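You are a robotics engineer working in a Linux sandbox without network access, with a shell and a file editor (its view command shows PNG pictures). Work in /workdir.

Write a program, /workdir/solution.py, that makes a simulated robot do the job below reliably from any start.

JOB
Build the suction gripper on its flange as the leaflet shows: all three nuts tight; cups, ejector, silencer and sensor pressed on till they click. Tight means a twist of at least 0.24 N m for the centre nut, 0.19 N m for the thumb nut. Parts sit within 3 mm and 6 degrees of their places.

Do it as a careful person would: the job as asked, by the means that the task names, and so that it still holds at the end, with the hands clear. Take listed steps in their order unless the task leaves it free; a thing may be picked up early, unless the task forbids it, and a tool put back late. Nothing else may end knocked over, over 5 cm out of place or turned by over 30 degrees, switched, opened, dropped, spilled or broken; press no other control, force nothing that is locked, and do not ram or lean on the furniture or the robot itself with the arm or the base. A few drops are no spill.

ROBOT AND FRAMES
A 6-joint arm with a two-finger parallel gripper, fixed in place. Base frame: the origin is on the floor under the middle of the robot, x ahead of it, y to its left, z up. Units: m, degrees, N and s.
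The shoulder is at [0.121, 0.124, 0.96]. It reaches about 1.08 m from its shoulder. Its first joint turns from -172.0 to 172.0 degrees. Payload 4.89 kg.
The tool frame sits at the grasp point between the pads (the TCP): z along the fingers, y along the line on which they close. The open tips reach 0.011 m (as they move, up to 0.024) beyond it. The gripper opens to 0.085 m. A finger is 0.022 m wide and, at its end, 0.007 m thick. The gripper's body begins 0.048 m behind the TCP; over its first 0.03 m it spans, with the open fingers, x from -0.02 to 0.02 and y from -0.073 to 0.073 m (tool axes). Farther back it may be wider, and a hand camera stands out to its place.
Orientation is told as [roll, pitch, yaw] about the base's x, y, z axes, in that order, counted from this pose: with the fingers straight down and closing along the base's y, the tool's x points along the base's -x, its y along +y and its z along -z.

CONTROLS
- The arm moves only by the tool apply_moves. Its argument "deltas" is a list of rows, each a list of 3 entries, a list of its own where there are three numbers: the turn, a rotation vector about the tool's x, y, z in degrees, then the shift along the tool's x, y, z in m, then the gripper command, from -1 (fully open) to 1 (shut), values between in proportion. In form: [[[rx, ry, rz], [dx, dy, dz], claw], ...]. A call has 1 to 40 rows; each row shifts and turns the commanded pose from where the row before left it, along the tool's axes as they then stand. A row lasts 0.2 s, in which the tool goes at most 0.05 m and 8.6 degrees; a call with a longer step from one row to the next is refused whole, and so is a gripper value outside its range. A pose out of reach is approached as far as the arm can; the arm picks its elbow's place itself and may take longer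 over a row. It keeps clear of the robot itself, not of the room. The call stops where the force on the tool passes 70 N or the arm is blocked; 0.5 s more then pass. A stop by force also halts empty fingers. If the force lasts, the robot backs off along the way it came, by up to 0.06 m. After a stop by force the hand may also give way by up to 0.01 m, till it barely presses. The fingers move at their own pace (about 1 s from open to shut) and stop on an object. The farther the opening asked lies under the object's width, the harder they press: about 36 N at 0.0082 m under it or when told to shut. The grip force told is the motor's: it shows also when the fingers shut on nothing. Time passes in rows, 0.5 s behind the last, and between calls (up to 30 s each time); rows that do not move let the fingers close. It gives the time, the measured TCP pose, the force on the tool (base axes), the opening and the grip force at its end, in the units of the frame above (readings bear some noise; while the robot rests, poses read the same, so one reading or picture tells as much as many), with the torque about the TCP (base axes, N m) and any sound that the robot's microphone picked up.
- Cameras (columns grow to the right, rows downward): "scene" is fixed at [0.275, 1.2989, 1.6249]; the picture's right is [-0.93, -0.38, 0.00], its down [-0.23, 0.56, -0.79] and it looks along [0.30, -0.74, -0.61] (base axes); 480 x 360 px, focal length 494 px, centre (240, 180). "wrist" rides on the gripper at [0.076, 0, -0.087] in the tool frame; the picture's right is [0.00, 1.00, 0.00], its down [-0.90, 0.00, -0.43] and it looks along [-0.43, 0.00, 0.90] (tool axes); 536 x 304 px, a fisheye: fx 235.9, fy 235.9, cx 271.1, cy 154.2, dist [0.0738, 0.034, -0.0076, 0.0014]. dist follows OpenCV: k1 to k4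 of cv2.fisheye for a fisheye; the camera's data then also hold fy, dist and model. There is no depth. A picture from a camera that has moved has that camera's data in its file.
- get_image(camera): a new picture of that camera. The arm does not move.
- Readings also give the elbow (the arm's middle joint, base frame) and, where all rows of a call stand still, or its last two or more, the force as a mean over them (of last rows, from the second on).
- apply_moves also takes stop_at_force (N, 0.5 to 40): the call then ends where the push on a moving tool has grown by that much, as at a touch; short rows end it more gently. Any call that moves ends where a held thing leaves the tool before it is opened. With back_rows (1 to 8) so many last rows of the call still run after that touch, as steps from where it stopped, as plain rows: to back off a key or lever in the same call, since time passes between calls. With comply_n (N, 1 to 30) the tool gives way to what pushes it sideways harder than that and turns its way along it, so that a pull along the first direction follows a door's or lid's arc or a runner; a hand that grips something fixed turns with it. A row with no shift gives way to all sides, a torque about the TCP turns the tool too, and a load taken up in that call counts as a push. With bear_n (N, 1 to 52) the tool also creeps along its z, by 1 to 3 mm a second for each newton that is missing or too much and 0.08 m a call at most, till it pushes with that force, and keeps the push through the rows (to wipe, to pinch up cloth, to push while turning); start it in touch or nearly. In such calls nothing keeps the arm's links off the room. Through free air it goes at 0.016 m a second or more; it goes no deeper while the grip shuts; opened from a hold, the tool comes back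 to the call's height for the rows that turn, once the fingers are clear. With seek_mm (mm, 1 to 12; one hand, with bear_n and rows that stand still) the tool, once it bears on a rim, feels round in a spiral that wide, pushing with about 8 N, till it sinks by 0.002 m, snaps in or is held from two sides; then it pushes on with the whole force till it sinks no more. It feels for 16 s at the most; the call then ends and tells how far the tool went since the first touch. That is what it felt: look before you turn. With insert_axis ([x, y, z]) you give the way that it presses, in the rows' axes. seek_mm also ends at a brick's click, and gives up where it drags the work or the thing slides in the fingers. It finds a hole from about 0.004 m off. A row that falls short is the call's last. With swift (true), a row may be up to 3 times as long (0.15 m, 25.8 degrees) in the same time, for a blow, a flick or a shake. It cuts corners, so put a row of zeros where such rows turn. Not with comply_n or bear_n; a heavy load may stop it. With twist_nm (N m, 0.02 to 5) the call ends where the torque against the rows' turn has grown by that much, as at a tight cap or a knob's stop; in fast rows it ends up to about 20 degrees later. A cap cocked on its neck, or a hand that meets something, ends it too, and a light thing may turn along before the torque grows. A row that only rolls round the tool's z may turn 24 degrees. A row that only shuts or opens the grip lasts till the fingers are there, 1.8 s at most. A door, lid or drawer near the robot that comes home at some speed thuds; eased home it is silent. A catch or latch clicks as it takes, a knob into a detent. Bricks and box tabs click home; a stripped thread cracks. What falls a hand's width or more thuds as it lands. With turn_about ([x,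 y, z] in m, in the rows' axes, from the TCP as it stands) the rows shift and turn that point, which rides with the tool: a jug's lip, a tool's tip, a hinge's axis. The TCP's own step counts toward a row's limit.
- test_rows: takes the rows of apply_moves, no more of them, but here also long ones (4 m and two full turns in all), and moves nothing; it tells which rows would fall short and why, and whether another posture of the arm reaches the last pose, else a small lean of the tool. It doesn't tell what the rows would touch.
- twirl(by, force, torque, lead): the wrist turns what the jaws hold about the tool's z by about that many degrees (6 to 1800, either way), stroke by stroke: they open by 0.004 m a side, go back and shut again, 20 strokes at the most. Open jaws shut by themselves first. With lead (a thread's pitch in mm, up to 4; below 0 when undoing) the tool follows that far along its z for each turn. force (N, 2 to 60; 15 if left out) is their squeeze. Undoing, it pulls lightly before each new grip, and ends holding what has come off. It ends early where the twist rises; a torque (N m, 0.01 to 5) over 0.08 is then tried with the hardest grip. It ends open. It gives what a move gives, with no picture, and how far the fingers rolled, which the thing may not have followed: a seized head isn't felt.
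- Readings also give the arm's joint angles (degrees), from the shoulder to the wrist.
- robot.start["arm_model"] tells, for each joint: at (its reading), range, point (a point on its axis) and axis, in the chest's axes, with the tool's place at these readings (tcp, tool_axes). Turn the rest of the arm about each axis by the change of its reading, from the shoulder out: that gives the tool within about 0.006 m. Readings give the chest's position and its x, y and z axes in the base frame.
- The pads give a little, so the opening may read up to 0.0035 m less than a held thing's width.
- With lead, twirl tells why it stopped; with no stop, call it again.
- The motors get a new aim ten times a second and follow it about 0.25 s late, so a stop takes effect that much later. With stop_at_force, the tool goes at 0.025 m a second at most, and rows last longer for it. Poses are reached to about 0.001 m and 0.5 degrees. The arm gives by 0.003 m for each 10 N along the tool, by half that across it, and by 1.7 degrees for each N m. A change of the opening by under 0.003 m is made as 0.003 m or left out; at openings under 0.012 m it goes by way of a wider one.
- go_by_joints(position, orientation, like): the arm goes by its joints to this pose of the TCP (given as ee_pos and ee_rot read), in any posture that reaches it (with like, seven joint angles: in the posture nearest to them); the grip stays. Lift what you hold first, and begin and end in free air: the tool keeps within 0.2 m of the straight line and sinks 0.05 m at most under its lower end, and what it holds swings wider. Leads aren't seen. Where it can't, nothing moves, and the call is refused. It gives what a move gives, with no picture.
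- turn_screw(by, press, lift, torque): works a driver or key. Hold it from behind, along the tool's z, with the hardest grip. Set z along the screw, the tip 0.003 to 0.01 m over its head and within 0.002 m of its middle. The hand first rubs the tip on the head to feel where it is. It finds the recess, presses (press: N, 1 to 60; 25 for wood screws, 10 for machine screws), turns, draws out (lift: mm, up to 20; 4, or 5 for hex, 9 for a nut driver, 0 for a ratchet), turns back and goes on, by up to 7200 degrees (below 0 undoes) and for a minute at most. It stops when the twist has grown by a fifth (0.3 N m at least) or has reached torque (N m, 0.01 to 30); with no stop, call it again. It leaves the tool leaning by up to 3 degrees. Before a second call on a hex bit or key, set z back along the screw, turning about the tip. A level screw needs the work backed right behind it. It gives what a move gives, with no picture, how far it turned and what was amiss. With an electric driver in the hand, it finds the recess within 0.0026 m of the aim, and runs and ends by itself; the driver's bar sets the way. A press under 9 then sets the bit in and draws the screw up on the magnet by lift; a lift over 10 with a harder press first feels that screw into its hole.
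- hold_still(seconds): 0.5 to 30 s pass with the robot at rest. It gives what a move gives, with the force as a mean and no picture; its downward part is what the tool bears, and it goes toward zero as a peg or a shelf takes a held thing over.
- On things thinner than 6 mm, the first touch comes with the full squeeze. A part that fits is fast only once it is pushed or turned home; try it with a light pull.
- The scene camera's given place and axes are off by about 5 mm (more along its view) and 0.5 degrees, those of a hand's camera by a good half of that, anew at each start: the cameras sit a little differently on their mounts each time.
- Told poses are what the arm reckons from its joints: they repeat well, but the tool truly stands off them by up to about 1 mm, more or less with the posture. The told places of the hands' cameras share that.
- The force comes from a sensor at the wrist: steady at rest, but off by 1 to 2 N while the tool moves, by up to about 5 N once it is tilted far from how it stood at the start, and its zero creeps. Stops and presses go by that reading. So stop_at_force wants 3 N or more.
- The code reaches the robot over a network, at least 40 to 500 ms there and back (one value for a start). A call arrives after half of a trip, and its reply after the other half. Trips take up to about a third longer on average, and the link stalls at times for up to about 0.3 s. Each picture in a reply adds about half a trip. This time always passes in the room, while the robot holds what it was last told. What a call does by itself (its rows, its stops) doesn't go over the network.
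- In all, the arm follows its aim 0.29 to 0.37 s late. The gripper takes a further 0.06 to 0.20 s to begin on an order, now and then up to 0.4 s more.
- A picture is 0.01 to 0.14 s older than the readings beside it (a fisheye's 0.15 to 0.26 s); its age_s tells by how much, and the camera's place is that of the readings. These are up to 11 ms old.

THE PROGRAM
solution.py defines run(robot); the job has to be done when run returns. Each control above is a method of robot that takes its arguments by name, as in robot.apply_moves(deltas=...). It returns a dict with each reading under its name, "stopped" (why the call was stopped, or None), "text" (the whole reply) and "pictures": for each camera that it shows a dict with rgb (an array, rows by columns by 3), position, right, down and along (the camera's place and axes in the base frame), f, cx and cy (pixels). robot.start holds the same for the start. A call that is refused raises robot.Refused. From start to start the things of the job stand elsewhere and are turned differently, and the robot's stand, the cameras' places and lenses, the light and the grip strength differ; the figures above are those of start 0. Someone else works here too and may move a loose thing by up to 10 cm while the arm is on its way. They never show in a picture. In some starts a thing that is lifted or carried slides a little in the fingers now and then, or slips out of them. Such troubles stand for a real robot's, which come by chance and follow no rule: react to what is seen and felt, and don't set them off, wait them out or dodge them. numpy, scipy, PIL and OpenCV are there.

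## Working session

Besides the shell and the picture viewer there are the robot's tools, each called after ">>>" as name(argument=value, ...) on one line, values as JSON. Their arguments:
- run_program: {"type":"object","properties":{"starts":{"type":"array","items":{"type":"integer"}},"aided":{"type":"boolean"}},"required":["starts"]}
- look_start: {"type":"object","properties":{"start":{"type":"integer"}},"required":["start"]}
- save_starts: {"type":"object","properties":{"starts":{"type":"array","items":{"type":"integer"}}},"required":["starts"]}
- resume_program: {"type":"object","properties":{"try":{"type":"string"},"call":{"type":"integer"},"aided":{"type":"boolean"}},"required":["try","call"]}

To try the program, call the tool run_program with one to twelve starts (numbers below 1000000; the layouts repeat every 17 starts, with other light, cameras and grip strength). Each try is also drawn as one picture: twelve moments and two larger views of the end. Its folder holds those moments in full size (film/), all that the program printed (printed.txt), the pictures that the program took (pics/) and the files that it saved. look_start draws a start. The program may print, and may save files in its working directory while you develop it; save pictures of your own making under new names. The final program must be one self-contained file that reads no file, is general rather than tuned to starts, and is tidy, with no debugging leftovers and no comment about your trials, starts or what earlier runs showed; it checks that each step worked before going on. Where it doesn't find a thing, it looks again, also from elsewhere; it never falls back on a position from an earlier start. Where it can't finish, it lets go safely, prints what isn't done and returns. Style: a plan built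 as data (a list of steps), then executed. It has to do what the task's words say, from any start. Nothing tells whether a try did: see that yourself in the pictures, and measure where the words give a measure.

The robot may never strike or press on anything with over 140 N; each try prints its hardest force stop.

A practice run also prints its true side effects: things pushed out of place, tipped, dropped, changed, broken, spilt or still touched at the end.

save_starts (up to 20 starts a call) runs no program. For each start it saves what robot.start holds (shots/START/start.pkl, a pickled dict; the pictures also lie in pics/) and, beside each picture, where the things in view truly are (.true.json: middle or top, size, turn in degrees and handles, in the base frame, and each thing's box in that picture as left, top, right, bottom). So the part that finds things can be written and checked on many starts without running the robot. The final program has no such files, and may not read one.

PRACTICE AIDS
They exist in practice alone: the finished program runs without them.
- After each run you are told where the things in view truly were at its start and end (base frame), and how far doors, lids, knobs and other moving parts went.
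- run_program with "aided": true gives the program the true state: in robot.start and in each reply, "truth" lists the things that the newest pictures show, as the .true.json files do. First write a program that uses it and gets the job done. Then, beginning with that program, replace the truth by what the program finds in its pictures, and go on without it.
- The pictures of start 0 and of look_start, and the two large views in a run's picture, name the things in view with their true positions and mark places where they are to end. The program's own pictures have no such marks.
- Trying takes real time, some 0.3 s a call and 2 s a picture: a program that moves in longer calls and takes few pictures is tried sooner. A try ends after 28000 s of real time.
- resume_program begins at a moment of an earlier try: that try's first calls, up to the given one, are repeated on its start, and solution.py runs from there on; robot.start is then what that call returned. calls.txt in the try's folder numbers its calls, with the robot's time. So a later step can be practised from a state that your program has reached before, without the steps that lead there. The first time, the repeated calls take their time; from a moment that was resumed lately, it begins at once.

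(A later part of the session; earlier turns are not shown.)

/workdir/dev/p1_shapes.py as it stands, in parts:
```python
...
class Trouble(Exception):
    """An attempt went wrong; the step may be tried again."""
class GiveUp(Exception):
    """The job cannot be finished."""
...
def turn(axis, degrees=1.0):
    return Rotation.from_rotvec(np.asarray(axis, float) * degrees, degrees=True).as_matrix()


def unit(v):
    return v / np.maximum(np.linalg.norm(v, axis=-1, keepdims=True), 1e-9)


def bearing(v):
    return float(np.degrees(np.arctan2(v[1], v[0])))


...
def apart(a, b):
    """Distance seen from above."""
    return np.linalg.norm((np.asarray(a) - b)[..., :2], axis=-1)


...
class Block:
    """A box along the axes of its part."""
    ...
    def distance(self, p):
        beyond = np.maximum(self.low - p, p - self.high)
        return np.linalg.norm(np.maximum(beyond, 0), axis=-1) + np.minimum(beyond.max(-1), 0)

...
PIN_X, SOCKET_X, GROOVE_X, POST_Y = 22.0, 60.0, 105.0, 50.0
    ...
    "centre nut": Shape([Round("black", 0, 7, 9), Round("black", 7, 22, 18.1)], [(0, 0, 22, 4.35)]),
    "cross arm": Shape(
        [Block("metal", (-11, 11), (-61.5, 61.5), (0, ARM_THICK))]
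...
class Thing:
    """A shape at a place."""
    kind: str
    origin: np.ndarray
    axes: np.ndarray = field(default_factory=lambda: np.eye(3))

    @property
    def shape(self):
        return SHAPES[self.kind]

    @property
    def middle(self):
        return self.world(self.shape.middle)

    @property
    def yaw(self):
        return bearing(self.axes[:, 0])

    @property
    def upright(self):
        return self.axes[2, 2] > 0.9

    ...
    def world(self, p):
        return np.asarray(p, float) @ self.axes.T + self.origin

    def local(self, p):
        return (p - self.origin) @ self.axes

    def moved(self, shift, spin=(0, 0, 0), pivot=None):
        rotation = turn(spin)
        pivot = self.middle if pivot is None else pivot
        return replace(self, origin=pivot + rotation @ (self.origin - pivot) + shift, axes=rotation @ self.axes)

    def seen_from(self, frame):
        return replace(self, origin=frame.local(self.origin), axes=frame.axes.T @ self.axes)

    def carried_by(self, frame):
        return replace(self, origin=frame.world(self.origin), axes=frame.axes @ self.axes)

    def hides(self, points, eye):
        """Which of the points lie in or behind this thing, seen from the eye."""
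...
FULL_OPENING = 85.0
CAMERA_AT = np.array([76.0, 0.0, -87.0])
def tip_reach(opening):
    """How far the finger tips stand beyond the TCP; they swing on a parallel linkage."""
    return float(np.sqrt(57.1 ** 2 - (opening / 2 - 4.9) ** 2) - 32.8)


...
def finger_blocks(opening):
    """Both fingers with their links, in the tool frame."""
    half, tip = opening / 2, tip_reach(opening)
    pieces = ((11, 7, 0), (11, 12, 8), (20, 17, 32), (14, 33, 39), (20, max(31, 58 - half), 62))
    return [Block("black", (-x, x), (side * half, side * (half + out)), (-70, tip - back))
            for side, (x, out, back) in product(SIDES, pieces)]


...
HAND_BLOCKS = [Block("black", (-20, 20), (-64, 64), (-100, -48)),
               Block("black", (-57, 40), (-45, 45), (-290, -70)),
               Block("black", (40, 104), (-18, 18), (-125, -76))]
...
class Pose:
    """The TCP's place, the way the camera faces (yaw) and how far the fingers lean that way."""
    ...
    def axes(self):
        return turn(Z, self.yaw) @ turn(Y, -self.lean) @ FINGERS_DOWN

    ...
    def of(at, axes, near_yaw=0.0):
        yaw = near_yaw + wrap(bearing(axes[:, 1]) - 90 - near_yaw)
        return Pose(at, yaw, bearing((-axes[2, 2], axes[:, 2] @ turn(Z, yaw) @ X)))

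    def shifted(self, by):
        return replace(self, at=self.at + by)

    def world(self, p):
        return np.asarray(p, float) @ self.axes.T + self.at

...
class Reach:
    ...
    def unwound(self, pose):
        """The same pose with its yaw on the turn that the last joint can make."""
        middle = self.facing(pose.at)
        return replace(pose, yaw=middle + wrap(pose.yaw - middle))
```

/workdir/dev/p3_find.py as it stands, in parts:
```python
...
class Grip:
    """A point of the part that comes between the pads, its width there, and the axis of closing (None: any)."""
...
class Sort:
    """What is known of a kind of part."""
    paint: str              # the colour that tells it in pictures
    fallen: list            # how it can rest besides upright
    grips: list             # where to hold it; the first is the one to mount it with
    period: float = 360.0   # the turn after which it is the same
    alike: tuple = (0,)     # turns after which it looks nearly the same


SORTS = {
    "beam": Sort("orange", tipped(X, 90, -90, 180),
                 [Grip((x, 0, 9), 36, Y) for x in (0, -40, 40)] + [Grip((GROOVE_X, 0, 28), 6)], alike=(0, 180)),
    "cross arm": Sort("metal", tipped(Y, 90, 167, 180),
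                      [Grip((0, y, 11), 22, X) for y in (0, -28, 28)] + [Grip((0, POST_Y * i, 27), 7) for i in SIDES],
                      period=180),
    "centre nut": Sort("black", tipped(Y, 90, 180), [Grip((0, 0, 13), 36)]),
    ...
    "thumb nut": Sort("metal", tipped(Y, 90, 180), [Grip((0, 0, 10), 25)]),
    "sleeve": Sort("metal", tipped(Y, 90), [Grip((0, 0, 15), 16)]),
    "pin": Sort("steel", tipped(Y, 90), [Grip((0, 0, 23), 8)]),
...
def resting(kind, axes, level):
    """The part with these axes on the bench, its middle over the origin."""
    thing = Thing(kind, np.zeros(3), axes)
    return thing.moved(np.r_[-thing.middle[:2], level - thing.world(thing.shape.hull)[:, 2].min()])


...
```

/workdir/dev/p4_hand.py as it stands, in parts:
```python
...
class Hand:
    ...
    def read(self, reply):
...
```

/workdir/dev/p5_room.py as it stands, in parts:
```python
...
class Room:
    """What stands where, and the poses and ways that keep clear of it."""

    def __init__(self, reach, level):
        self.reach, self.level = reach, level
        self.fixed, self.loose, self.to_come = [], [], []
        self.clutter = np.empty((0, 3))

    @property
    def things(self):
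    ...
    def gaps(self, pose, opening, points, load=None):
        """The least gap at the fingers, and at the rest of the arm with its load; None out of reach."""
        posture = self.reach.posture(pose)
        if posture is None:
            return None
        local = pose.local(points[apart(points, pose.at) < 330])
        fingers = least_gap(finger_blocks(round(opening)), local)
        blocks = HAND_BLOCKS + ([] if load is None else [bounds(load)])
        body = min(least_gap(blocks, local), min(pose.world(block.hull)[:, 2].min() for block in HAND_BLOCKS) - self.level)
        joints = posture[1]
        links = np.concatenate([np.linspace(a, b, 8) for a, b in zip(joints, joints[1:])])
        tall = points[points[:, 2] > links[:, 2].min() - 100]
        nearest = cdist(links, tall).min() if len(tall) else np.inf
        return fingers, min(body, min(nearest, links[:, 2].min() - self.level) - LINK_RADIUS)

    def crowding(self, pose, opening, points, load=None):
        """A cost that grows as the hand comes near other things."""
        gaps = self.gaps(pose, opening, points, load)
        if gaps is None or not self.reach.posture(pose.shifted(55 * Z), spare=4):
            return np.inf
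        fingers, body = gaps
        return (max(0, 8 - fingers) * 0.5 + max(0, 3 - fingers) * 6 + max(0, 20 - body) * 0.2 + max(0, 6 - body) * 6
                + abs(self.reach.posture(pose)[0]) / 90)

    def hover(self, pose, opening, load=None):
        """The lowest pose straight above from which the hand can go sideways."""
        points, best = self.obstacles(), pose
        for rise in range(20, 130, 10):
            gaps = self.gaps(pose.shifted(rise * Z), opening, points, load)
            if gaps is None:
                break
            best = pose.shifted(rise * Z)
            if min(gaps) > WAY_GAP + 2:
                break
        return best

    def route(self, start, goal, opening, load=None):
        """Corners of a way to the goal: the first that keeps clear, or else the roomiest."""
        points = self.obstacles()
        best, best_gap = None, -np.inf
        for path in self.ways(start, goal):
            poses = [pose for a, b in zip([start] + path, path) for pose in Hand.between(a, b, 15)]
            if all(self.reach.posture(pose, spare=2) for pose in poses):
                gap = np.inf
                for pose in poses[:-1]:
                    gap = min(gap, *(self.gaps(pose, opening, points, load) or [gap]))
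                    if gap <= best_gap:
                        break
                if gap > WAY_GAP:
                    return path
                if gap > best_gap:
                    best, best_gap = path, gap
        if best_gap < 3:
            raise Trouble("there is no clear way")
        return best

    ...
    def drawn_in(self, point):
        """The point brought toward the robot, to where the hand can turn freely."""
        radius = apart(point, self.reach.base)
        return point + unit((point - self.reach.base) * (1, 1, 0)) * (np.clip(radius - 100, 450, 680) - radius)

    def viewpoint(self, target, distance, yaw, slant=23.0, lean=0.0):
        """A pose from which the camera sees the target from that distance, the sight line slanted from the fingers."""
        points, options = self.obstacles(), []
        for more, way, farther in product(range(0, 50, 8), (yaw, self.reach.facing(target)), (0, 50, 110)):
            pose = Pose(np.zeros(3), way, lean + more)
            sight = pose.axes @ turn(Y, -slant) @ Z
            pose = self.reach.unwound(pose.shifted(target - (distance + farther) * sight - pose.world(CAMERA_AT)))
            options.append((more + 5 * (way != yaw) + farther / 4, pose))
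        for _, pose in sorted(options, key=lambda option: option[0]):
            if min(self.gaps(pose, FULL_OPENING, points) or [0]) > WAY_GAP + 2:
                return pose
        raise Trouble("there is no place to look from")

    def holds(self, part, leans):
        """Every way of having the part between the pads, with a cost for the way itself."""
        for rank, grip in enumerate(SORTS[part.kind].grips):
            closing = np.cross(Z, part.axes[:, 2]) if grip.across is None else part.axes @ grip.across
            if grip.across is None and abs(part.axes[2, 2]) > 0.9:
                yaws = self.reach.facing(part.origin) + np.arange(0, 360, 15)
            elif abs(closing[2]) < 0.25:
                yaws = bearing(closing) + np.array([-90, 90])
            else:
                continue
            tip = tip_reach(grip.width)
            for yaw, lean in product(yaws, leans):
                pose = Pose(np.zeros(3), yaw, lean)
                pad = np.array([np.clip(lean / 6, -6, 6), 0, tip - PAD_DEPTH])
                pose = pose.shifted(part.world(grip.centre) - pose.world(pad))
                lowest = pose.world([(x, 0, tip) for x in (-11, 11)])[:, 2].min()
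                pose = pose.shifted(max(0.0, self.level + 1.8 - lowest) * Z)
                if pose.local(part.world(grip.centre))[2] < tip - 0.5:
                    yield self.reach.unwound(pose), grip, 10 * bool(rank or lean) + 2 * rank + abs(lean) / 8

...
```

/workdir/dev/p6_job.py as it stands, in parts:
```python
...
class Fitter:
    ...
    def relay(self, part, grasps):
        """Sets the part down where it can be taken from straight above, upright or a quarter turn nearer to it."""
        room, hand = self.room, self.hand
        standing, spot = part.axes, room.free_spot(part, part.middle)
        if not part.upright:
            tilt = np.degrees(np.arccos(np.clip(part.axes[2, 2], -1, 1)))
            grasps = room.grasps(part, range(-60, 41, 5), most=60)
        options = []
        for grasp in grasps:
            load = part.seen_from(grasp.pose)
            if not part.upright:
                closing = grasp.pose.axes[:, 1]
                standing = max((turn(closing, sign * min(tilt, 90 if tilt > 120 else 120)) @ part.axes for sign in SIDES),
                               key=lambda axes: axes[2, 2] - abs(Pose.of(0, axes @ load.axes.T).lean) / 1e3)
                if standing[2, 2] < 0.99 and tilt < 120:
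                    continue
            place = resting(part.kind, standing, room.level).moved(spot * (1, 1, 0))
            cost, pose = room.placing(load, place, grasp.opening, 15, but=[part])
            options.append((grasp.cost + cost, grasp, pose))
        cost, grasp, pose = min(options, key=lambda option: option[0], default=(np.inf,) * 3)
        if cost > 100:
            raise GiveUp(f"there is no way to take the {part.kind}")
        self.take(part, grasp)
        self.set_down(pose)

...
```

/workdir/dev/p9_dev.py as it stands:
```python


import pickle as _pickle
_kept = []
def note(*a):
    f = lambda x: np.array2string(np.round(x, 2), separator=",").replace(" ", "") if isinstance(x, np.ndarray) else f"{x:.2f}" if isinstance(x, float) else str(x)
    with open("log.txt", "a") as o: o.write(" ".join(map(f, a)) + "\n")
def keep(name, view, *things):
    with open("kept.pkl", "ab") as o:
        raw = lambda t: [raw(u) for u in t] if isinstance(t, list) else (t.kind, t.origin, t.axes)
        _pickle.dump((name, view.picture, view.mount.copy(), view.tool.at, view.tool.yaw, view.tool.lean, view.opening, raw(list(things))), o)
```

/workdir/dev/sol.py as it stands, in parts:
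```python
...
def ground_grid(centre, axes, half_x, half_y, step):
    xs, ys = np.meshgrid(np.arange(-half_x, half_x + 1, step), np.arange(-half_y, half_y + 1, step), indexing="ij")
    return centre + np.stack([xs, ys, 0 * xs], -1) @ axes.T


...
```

View /workdir/tmp/a.png

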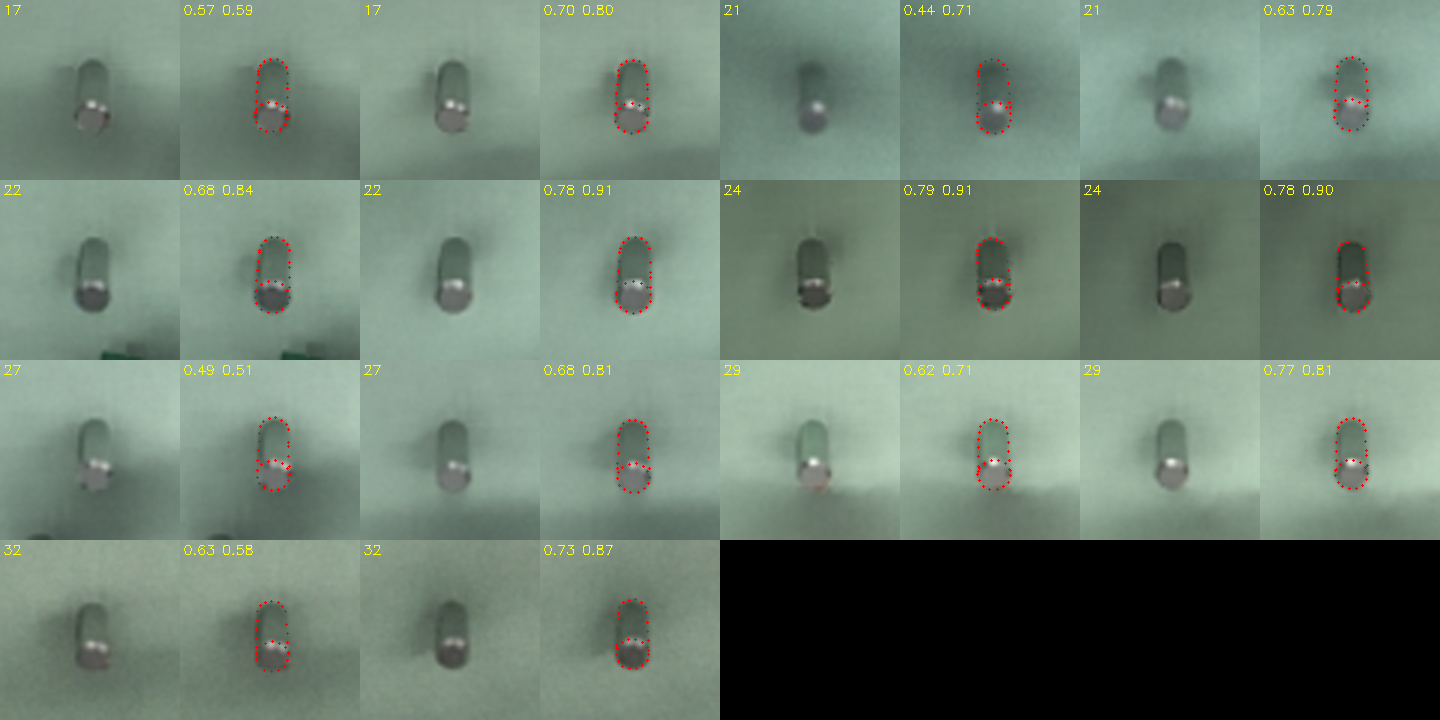

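```bash
cd /workdir/dev; mkdir -p old; cp p[0-9]_*.py old/; git init -q 2>/dev/null; rm p4_hand.py p5_room.py p6_job.py p9_dev.py
python - <<'E'
import re
s=open('p1_shapes.py').read()
s=s.replace('''    @property
    def upright(self):
        return self.axes[2, 2] > 0.9
''','''    @property
    def tilt(self):
        return round(np.degrees(np.arccos(np.clip(self.axes[2, 2], -1, 1))))

    @property
    def upright(self):
        return self.tilt < 25
''')
s=s.replace('''    def local(self, p):
        return (p - self.at) @ self.axes


class Reach:''','''    def local(self, p):
        return (p - self.at) @ self.axes

    def steps_to(self, goal, step):
        """Poses on the straight way to the goal, no farther apart than one row may go."""
        change = (goal.at - self.at, goal.yaw - self.yaw, goal.lean - self.lean)
        n = int(np.ceil(max(np.linalg.norm(change[0]) / step, np.hypot(*change[1:]) / 7.5, 0.5)))
        return [Pose(self.at + s * change[0], self.yaw + s * change[1], self.lean + s * change[2])
                for s in np.arange(1, n + 1) / n]


class Reach:''')
open('p1_shapes.py','w').write(s)
s=open('p3_find.py').read()
s=s.replace('''    alike: tuple = (0,)     # turns after which it looks nearly the same
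''','''    alike: tuple = (0,)     # turns after which it looks nearly the same
    straddle: float = 0.0   # the opening at which the finger tips pass a stud that stands out of it
''')
s=s.replace('''[Grip((GROOVE_X, 0, 28), 6)], alike=(0, 180)),''','''[Grip((GROOVE_X, 0, 28), 6)],
                 alike=(0, 180), straddle=14),''').replace('''                      period=180),''','''                      period=180, straddle=13),''').replace('''[Grip((0, 0, 15), 16)]),''','''[Grip((0, 0, 15), 16)], straddle=11),''')
open('p3_find.py','w').write(s)
E
cat > p4_room.py <<'E'


# ---------------------------------------------------------------- planning

ROUGH_BENCH_HEIGHT = 740.0
TRAVEL_HEIGHT, WAY_GAP = 95.0, 12.0
LINK_RADIUS, PAD_DEPTH = 60.0, 5.0
LEANS = range(-64, 45, 4)
TOO_COSTLY = 60.0


def bounds(thing):
    hull = thing.world(thing.shape.hull)
    return Block("grey", *np.stack([hull.min(0), hull.max(0)], 1))


def least_gap(blocks, points, far=40.0):
    low, high = np.min([b.low for b in blocks], 0) - far, np.max([b.high for b in blocks], 0) + far
    near = points[((points > low) & (points < high)).all(1)]
    return min(far, *(block.distance(near).min() for block in blocks)) if len(near) else far


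def cheapest(options):
    """The option whose first entry, its cost, is least; None if there is none worth having."""
    return min((option for option in options if option[0] < TOO_COSTLY), key=lambda option: option[0], default=None)


@dataclass(frozen=True, eq=False)
class Grasp:
    """The hand comes down at the entry; that is beside the pose where something overhangs the part."""
    pose: Pose
    entry: Pose
    grip: Grip
    opening: float
    cost: float


class Room:
    """What stands where, and the poses and ways that keep clear of it."""

    def __init__(self, reach):
        self.reach, self.level = reach, ROUGH_BENCH_HEIGHT
        self.fixed, self.loose, self.to_come, self.lost_at = [], [], [], []
        self.clutter = np.empty((0, 3))

    @property
    def flange(self):
        return self.fixed[0]

    @property
    def things(self):
        return self.fixed + self.loose

    def lose(self, part):
        """The part is not where it was thought to be."""
        self.loose = [other for other in self.loose if other is not part]
        self.lost_at.append(np.r_[part.middle[:2], self.level])

    def undersides(self, also=()):
        return [thing.points[thing.shape.points[:, 2] < 0.1] for thing in [*self.fixed, *also]
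                if thing.kind in ("beam", "cross arm")]

    def covered(self, part, also=()):
        return any(underside[0, 2] > part.middle[2] and cdist(part.points[::5, :2], underside[:, :2]).min() < 5
                   for underside in self.undersides(also))

    def obstacles(self, but=(), also=(), from_above=True):
        """Points on all things. For a hand from above, what overhangs the bench counts all the way down."""
        points = [self.clutter] + [thing.points for thing in [*self.things, *also] if thing not in but]
        for underside in self.undersides(also) if from_above else ():
            points += [underside - drop * Z for drop in np.arange(9, underside[0, 2] - self.level, 9)]
        return np.concatenate(points)

    def gaps(self, pose, opening, points, load=None):
        """The least gap at the fingers, and at the rest of the arm with its load; None out of reach."""
        posture = self.reach.posture(pose)
        if posture is None:
            return None
        local = pose.local(points[apart(points, pose.at) < 330])
        links = np.concatenate([np.linspace(a, b, 8) for a, b in zip(posture[1], posture[1][1:])])
        tall = points[points[:, 2] > links[:, 2].min() - 100]
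        body = min(least_gap(HAND_BLOCKS + ([] if load is None else [bounds(load)]), local),
                   min(pose.world(block.hull)[:, 2].min() for block in HAND_BLOCKS) - self.level,
                   cdist(links, tall).min(initial=links[:, 2].min() - self.level) - LINK_RADIUS)
        return least_gap(finger_blocks(round(opening)), local), body

    def crowding(self, pose, opening, points, load=None):
        """A cost that grows as the hand comes near other things."""
        gaps = self.reach.posture(pose.shifted(55 * Z), spare=4) and self.gaps(pose, opening, points, load)
        if not gaps:
            return np.inf
        fingers, body = gaps
        return (max(0, 8 - fingers) * 0.5 + max(0, 3 - fingers) * 6 + max(0, 20 - body) * 0.2 + max(0, 6 - body) * 6
                + abs(self.reach.posture(pose)[0]) / 90)

    # Ways

    def hover(self, pose, opening, load=None):
        """The lowest pose straight above from which the hand can go sideways."""
        points, best = self.obstacles(), pose
        for rise in range(20, 150, 10):
            gaps = self.gaps(pose.shifted(rise * Z), opening, points, load)
            if gaps is None:
                break
            best = pose.shifted(rise * Z)
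            if min(gaps) > WAY_GAP + 2 and best.at[2] > self.level + TRAVEL_HEIGHT:
                break
        return best

    def route(self, start, goal, opening, load=None):
        """Corners of a way to the goal: the first that keeps clear, or else the roomiest."""
        points = self.obstacles()
        best, best_gap = None, 3.0
        for path in self.ways(start, goal):
            poses = [pose for a, b in zip([start] + path, path) for pose in a.steps_to(b, 15)]
            if all(self.reach.posture(pose, spare=2) for pose in poses):
                gap = np.inf
                for pose in poses[:-1]:
                    gap = min(gap, *(self.gaps(pose, opening, points, load) or [gap]))
                    if gap <= best_gap:
                        break
                if gap > WAY_GAP:
                    return path
                if gap > best_gap:
                    best, best_gap = path, gap
        if best is None:
            raise Trouble("there is no clear way")
        return best

    def ways(self, start, goal):
        yield [goal]
        for rise in (0, 25, 50, 90, 140):
            height = max(start.at[2], goal.at[2]) + rise
            a, b = (pose.shifted((height - pose.at[2]) * Z) for pose in (start, goal))
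            yield [a, b, goal]
            inner_a, inner_b = (replace(pose, at=self.drawn_in(pose.at)) for pose in (a, b))
            yield [inner_a, inner_b, goal]
            yield [a, inner_a, inner_b, b, goal]

    def drawn_in(self, point):
        """The point brought toward the robot, to where the hand can turn freely."""
        radius = apart(point, self.reach.base)
        return point + unit((point - self.reach.base) * (1, 1, 0)) * (np.clip(radius - 100, 450, 680) - radius)

    def viewpoint(self, target, distance, yaw, slant=23.0, lean=0.0, past=()):
        """A pose from which the camera sees the target past some things; the sight line slants from the fingers."""
        points, facing, options = self.obstacles(), self.reach.facing(target), []
        yaws = [(yaw, 0), (facing, 5)] + [(facing + way, 60) for way in (-90, 90, 160)]
        for more, (way, cost), farther in product(range(0, 50, 8), yaws, (0, 50, 110)):
            pose = Pose(np.zeros(3), way, lean + more)
            eye = target - (distance + farther) * pose.axes @ turn(Y, -slant) @ Z
            hidden = any(thing.hides(target[None], eye)[0] for thing in past)
            options.append((cost + more + farther / 4 + 200 * hidden,
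                            self.reach.unwound(pose.shifted(eye - pose.world(CAMERA_AT)))))
        for _, pose in sorted(options, key=lambda option: option[0]):
            if min(self.gaps(pose, FULL_OPENING, points) or [0]) > WAY_GAP + 2:
                return pose
        raise Trouble("there is no place to look from")

    # Grasps

    def holds(self, part, grips, leans):
        """Every way of having the part between the pads, with a cost for the way itself."""
        for rank, grip in enumerate(grips):
            closing = np.cross(Z, part.axes[:, 2]) if grip.across is None else part.axes @ grip.across
            if grip.across is None and abs(part.axes[2, 2]) > 0.9:
                yaws = self.reach.facing(part.origin) + np.arange(0, 360, 15)
            elif abs(closing[2]) < 0.25:
                yaws = bearing(closing) + np.array([-90, 90])
            else:
                continue
            tip, centre = tip_reach(grip.width), part.world(grip.centre)
            for yaw, lean in product(yaws, leans):
                pose = Pose(np.zeros(3), yaw, lean)
                pose = pose.shifted(centre - pose.world((np.clip(lean / 6, -6, 6), 0, tip - PAD_DEPTH)))
                lowest = pose.world([(x, 0, tip) for x in (-11, 11)])[:, 2].min()
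                pose = pose.shifted(max(0.0, self.level + 1.5 - lowest) * Z)
                if pose.local(centre)[2] < tip - 0.5:
                    yield self.reach.unwound(pose), grip, 10 * bool(rank or lean) + 2 * rank + abs(lean) / 8

    def grasps(self, part, holds, most, also=()):
        """The cheapest grasps among these holds, for a hand from above; further things may be thought to be there."""
        points, best = self.obstacles([part], also), []
        for pose, grip, cost in sorted(holds, key=lambda hold: hold[2]):
            if len(best) < most or cost < best[-1].cost:
                option = cheapest((cost + more + self.crowding(pose, grip.width + margin, points), grip.width + margin)
                                  for margin, more in ((13, 0), (7, 2)))
                if option:
                    best = sorted(best + [Grasp(pose, pose, grip, option[1], option[0])], key=lambda g: g.cost)[:most]
        return [] if self.covered(part, also) else best

    def straight_grasp(self, part, also=()):
        """The best grasp of an upright part from straight above, in the grip to mount it with; None if crowded."""
        holds = self.holds(part, SORTS[part.kind].grips[:1], [0]) if part.upright else []
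        return next(iter(self.grasps(part, holds, 1, also)), None)

    def side_grasps(self, part, holds):
        """Grasps in which the leaning hand comes down beside the part and then goes in level."""
        filled, bare, found = self.obstacles([part]), self.obstacles([part], from_above=False), []
        for pose, grip, cost in holds:
            opening, load = grip.width + 10, part.seen_from(pose)
            entry = pose.shifted(-60 * unit(pose.axes[:, 2] * (1, 1, 0)) + 3 * Z)
            if abs(pose.lean) >= 24 and pose.lean % 8 == 0 and not self.covered(load.carried_by(entry)):
                cost += self.crowding(entry, opening, filled, load)
                if cost < TOO_COSTLY:
                    cost += max(self.crowding(on_way, opening, bare) for on_way in entry.steps_to(pose, 12))
                    found.append(Grasp(pose, entry, grip, opening, cost))
        return sorted((grasp for grasp in found if grasp.cost < TOO_COSTLY), key=lambda grasp: grasp.cost)

    # Setting down

    def placing(self, load, place, opening, period, points):
        """The cost and the pose that brings the load to the place, turned by any multiple of the period; or None."""
        poses = (Pose.of(np.zeros(3), turn(Z, spin) @ place.axes @ load.axes.T) for spin in np.arange(0, 360, period))
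        poses = (self.reach.unwound(pose.shifted(place.middle - pose.world(load.middle))) for pose in poses)
        return cheapest((self.crowding(pose, opening, points), pose) for pose in poses)

    def free_spots(self, part, count=5):
        """Places for the part (cost, spot, turn): roomy, near, within easy reach and off what is going to be built."""
        spots = ground_grid(self.flange.origin, self.flange.axes, 400, 170, 10).reshape(-1, 3)
        taken = np.concatenate([self.obstacles([part])] + [seat.points for seat in self.to_come])
        low, tall = KDTree(taken[:, :2]), KDTree(taken[taken[:, 2] > self.level + 55, :2])
        outline = (part.points - part.middle)[np.linspace(0, len(part.points) - 1, 24, dtype=int)]
        spins = np.arange(0, 180, 15 if part.shape.radius > 40 else 180)
        room = np.array([low.query((spots[:, None] + outline @ turn(Z, spin).T)[..., :2])[0].min(1) for spin in spins])
        costs = (np.maximum(0, 45 - room.max(0)) ** 2 / 40 + 20 * np.maximum(0, 12 - room.max(0))
                 + np.maximum(0, 95 - tall.query(spots[:, :2])[0]) ** 2 / 40 + apart(spots, part.middle) / 40
                 + np.maximum(0, abs(apart(spots, self.reach.base) - 600) - 180) / 4)
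        best = []
        for _ in range(count):
            i = costs.argmin()
            best.append((costs[i], spots[i] * (1, 1, 0), spins[room[:, i].argmax()] * Z))
            costs[apart(spots, spots[i]) < 70] = np.inf
        return best

    def setting_down(self, load, axes, opening, spots, points):
        """The cost and the pose that sets the load down with these axes, at the first spot that will do; or None."""
        for rank, (_, spot, spin) in enumerate(spots):
            place = resting(load.kind, turn(spin) @ axes, self.level).moved(spot)
            option = self.placing(load, place, opening, 180 if load.shape.radius > 40 else 15, points)
            if option and (option[0] < 20 or rank == len(spots) - 1):
                return option[0] + 2 * rank, option[1]
        return None

    def relaying(self, part):
        """A grasp, and the pose to set the part down at: at a free spot and, if that can be done, nearer to upright."""
        spots, points = self.free_spots(part), self.obstacles([part])
        holds = list(self.holds(part, SORTS[part.kind].grips, LEANS))
        for tilt in dict.fromkeys((90 * (part.tilt > 120), part.tilt)):
            options = []
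            for swing in {tilt - part.tilt, part.tilt - tilt}:
                def swung(pose):
                    return part.moved(0, swing * pose.axes[:, 1])

                useful = [hold for hold in holds
                          if LEANS[0] <= hold[0].lean - swing <= LEANS[-1] and abs(swung(hold[0]).tilt - tilt) < 3]
                for grasp in self.grasps(part, useful, 6) or ([] if swing else self.side_grasps(part, useful)[:3]):
                    put = self.setting_down(part.seen_from(grasp.pose), swung(grasp.pose).axes, grasp.opening,
                                            spots, points)
                    options += [(grasp.cost + put[0], grasp, put[1])] if put else []
            if cheapest(options):
                return cheapest(options)[1:]
        raise GiveUp(f"there is no way to take the {part.kind}")
E
cat t8.py; ls ../tmp/*.pkl
```

```text
from t4 import *
W=Counter({'pin':2,'beam':1,'centre nut':1,'cross arm':2,'thumb nut':2,'sleeve':4,'cup':4,'sensor':1,'ejector':1,'silencer':1})
def room(s):
    fn=f'/workdir/tmp/room{s}.pkl'
    if os.path.exists(fn): return pickle.load(open(fn,'rb'))
    d=survey(s); vs=views(d,'survey'); f=Thing('flange',d['origin'],d['axes'])
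    S=Search(vs,[f,replace(f,kind='nest')],f.world([0,60,0]),f.axes,520,320); S.leaflet()
    R=Room(Reach(load(s)),f.origin[2]); R.fixed=list(S.known)
    R.loose=[t for k in SORTS for t in S.find(k,W[k],[np.eye(3)])]
    m=W-Counter(t.kind for t in R.loose)
    R.loose+=[t for k in m for t in S.find(k,m[k],SORTS[k].fallen)]
    R.clutter=S.clutter(); pickle.dump(R,open(fn,'wb')); return R
if __name__=='__main__':
  for s in (map(int,sys.argv[1:]) if sys.argv[1:] else range(17)):
    R=room(s); t0=time.time(); out=[]
    for t in R.loose:
        g=R.grasps(t)
        if not g: out.append(f'NONE {t.kind} r{apart(t.origin,R.reach.base):.0f} up{t.upright}')
        elif g[0].cost>5: g=g[0]; out.append(f'{t.kind} c{g.cost:.0f} L{g.pose.lean} g{SORTS[t.kind].grips.index(g.grip)} {np.round(R.gaps(g.pose,g.opening,R.obstacles([t])))}')
    print(s,len(R.loose),len(R.clutter),round(time.time()-t0,1),'; '.join(out))
../tmp/room0.pkl
../tmp/room1.pkl
../tmp/room10.pkl
../tmp/room11.pkl
../tmp/room12.pkl
../tmp/room13.pkl
../tmp/room14.pkl
../tmp/room15.pkl
../tmp/room16.pkl
../tmp/room2.pkl
../tmp/room3.pkl
../tmp/room4.pkl
../tmp/room5.pkl
../tmp/room6.pkl
../tmp/room7.pkl
../tmp/room8.pkl
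../tmp/room9.pkl
```

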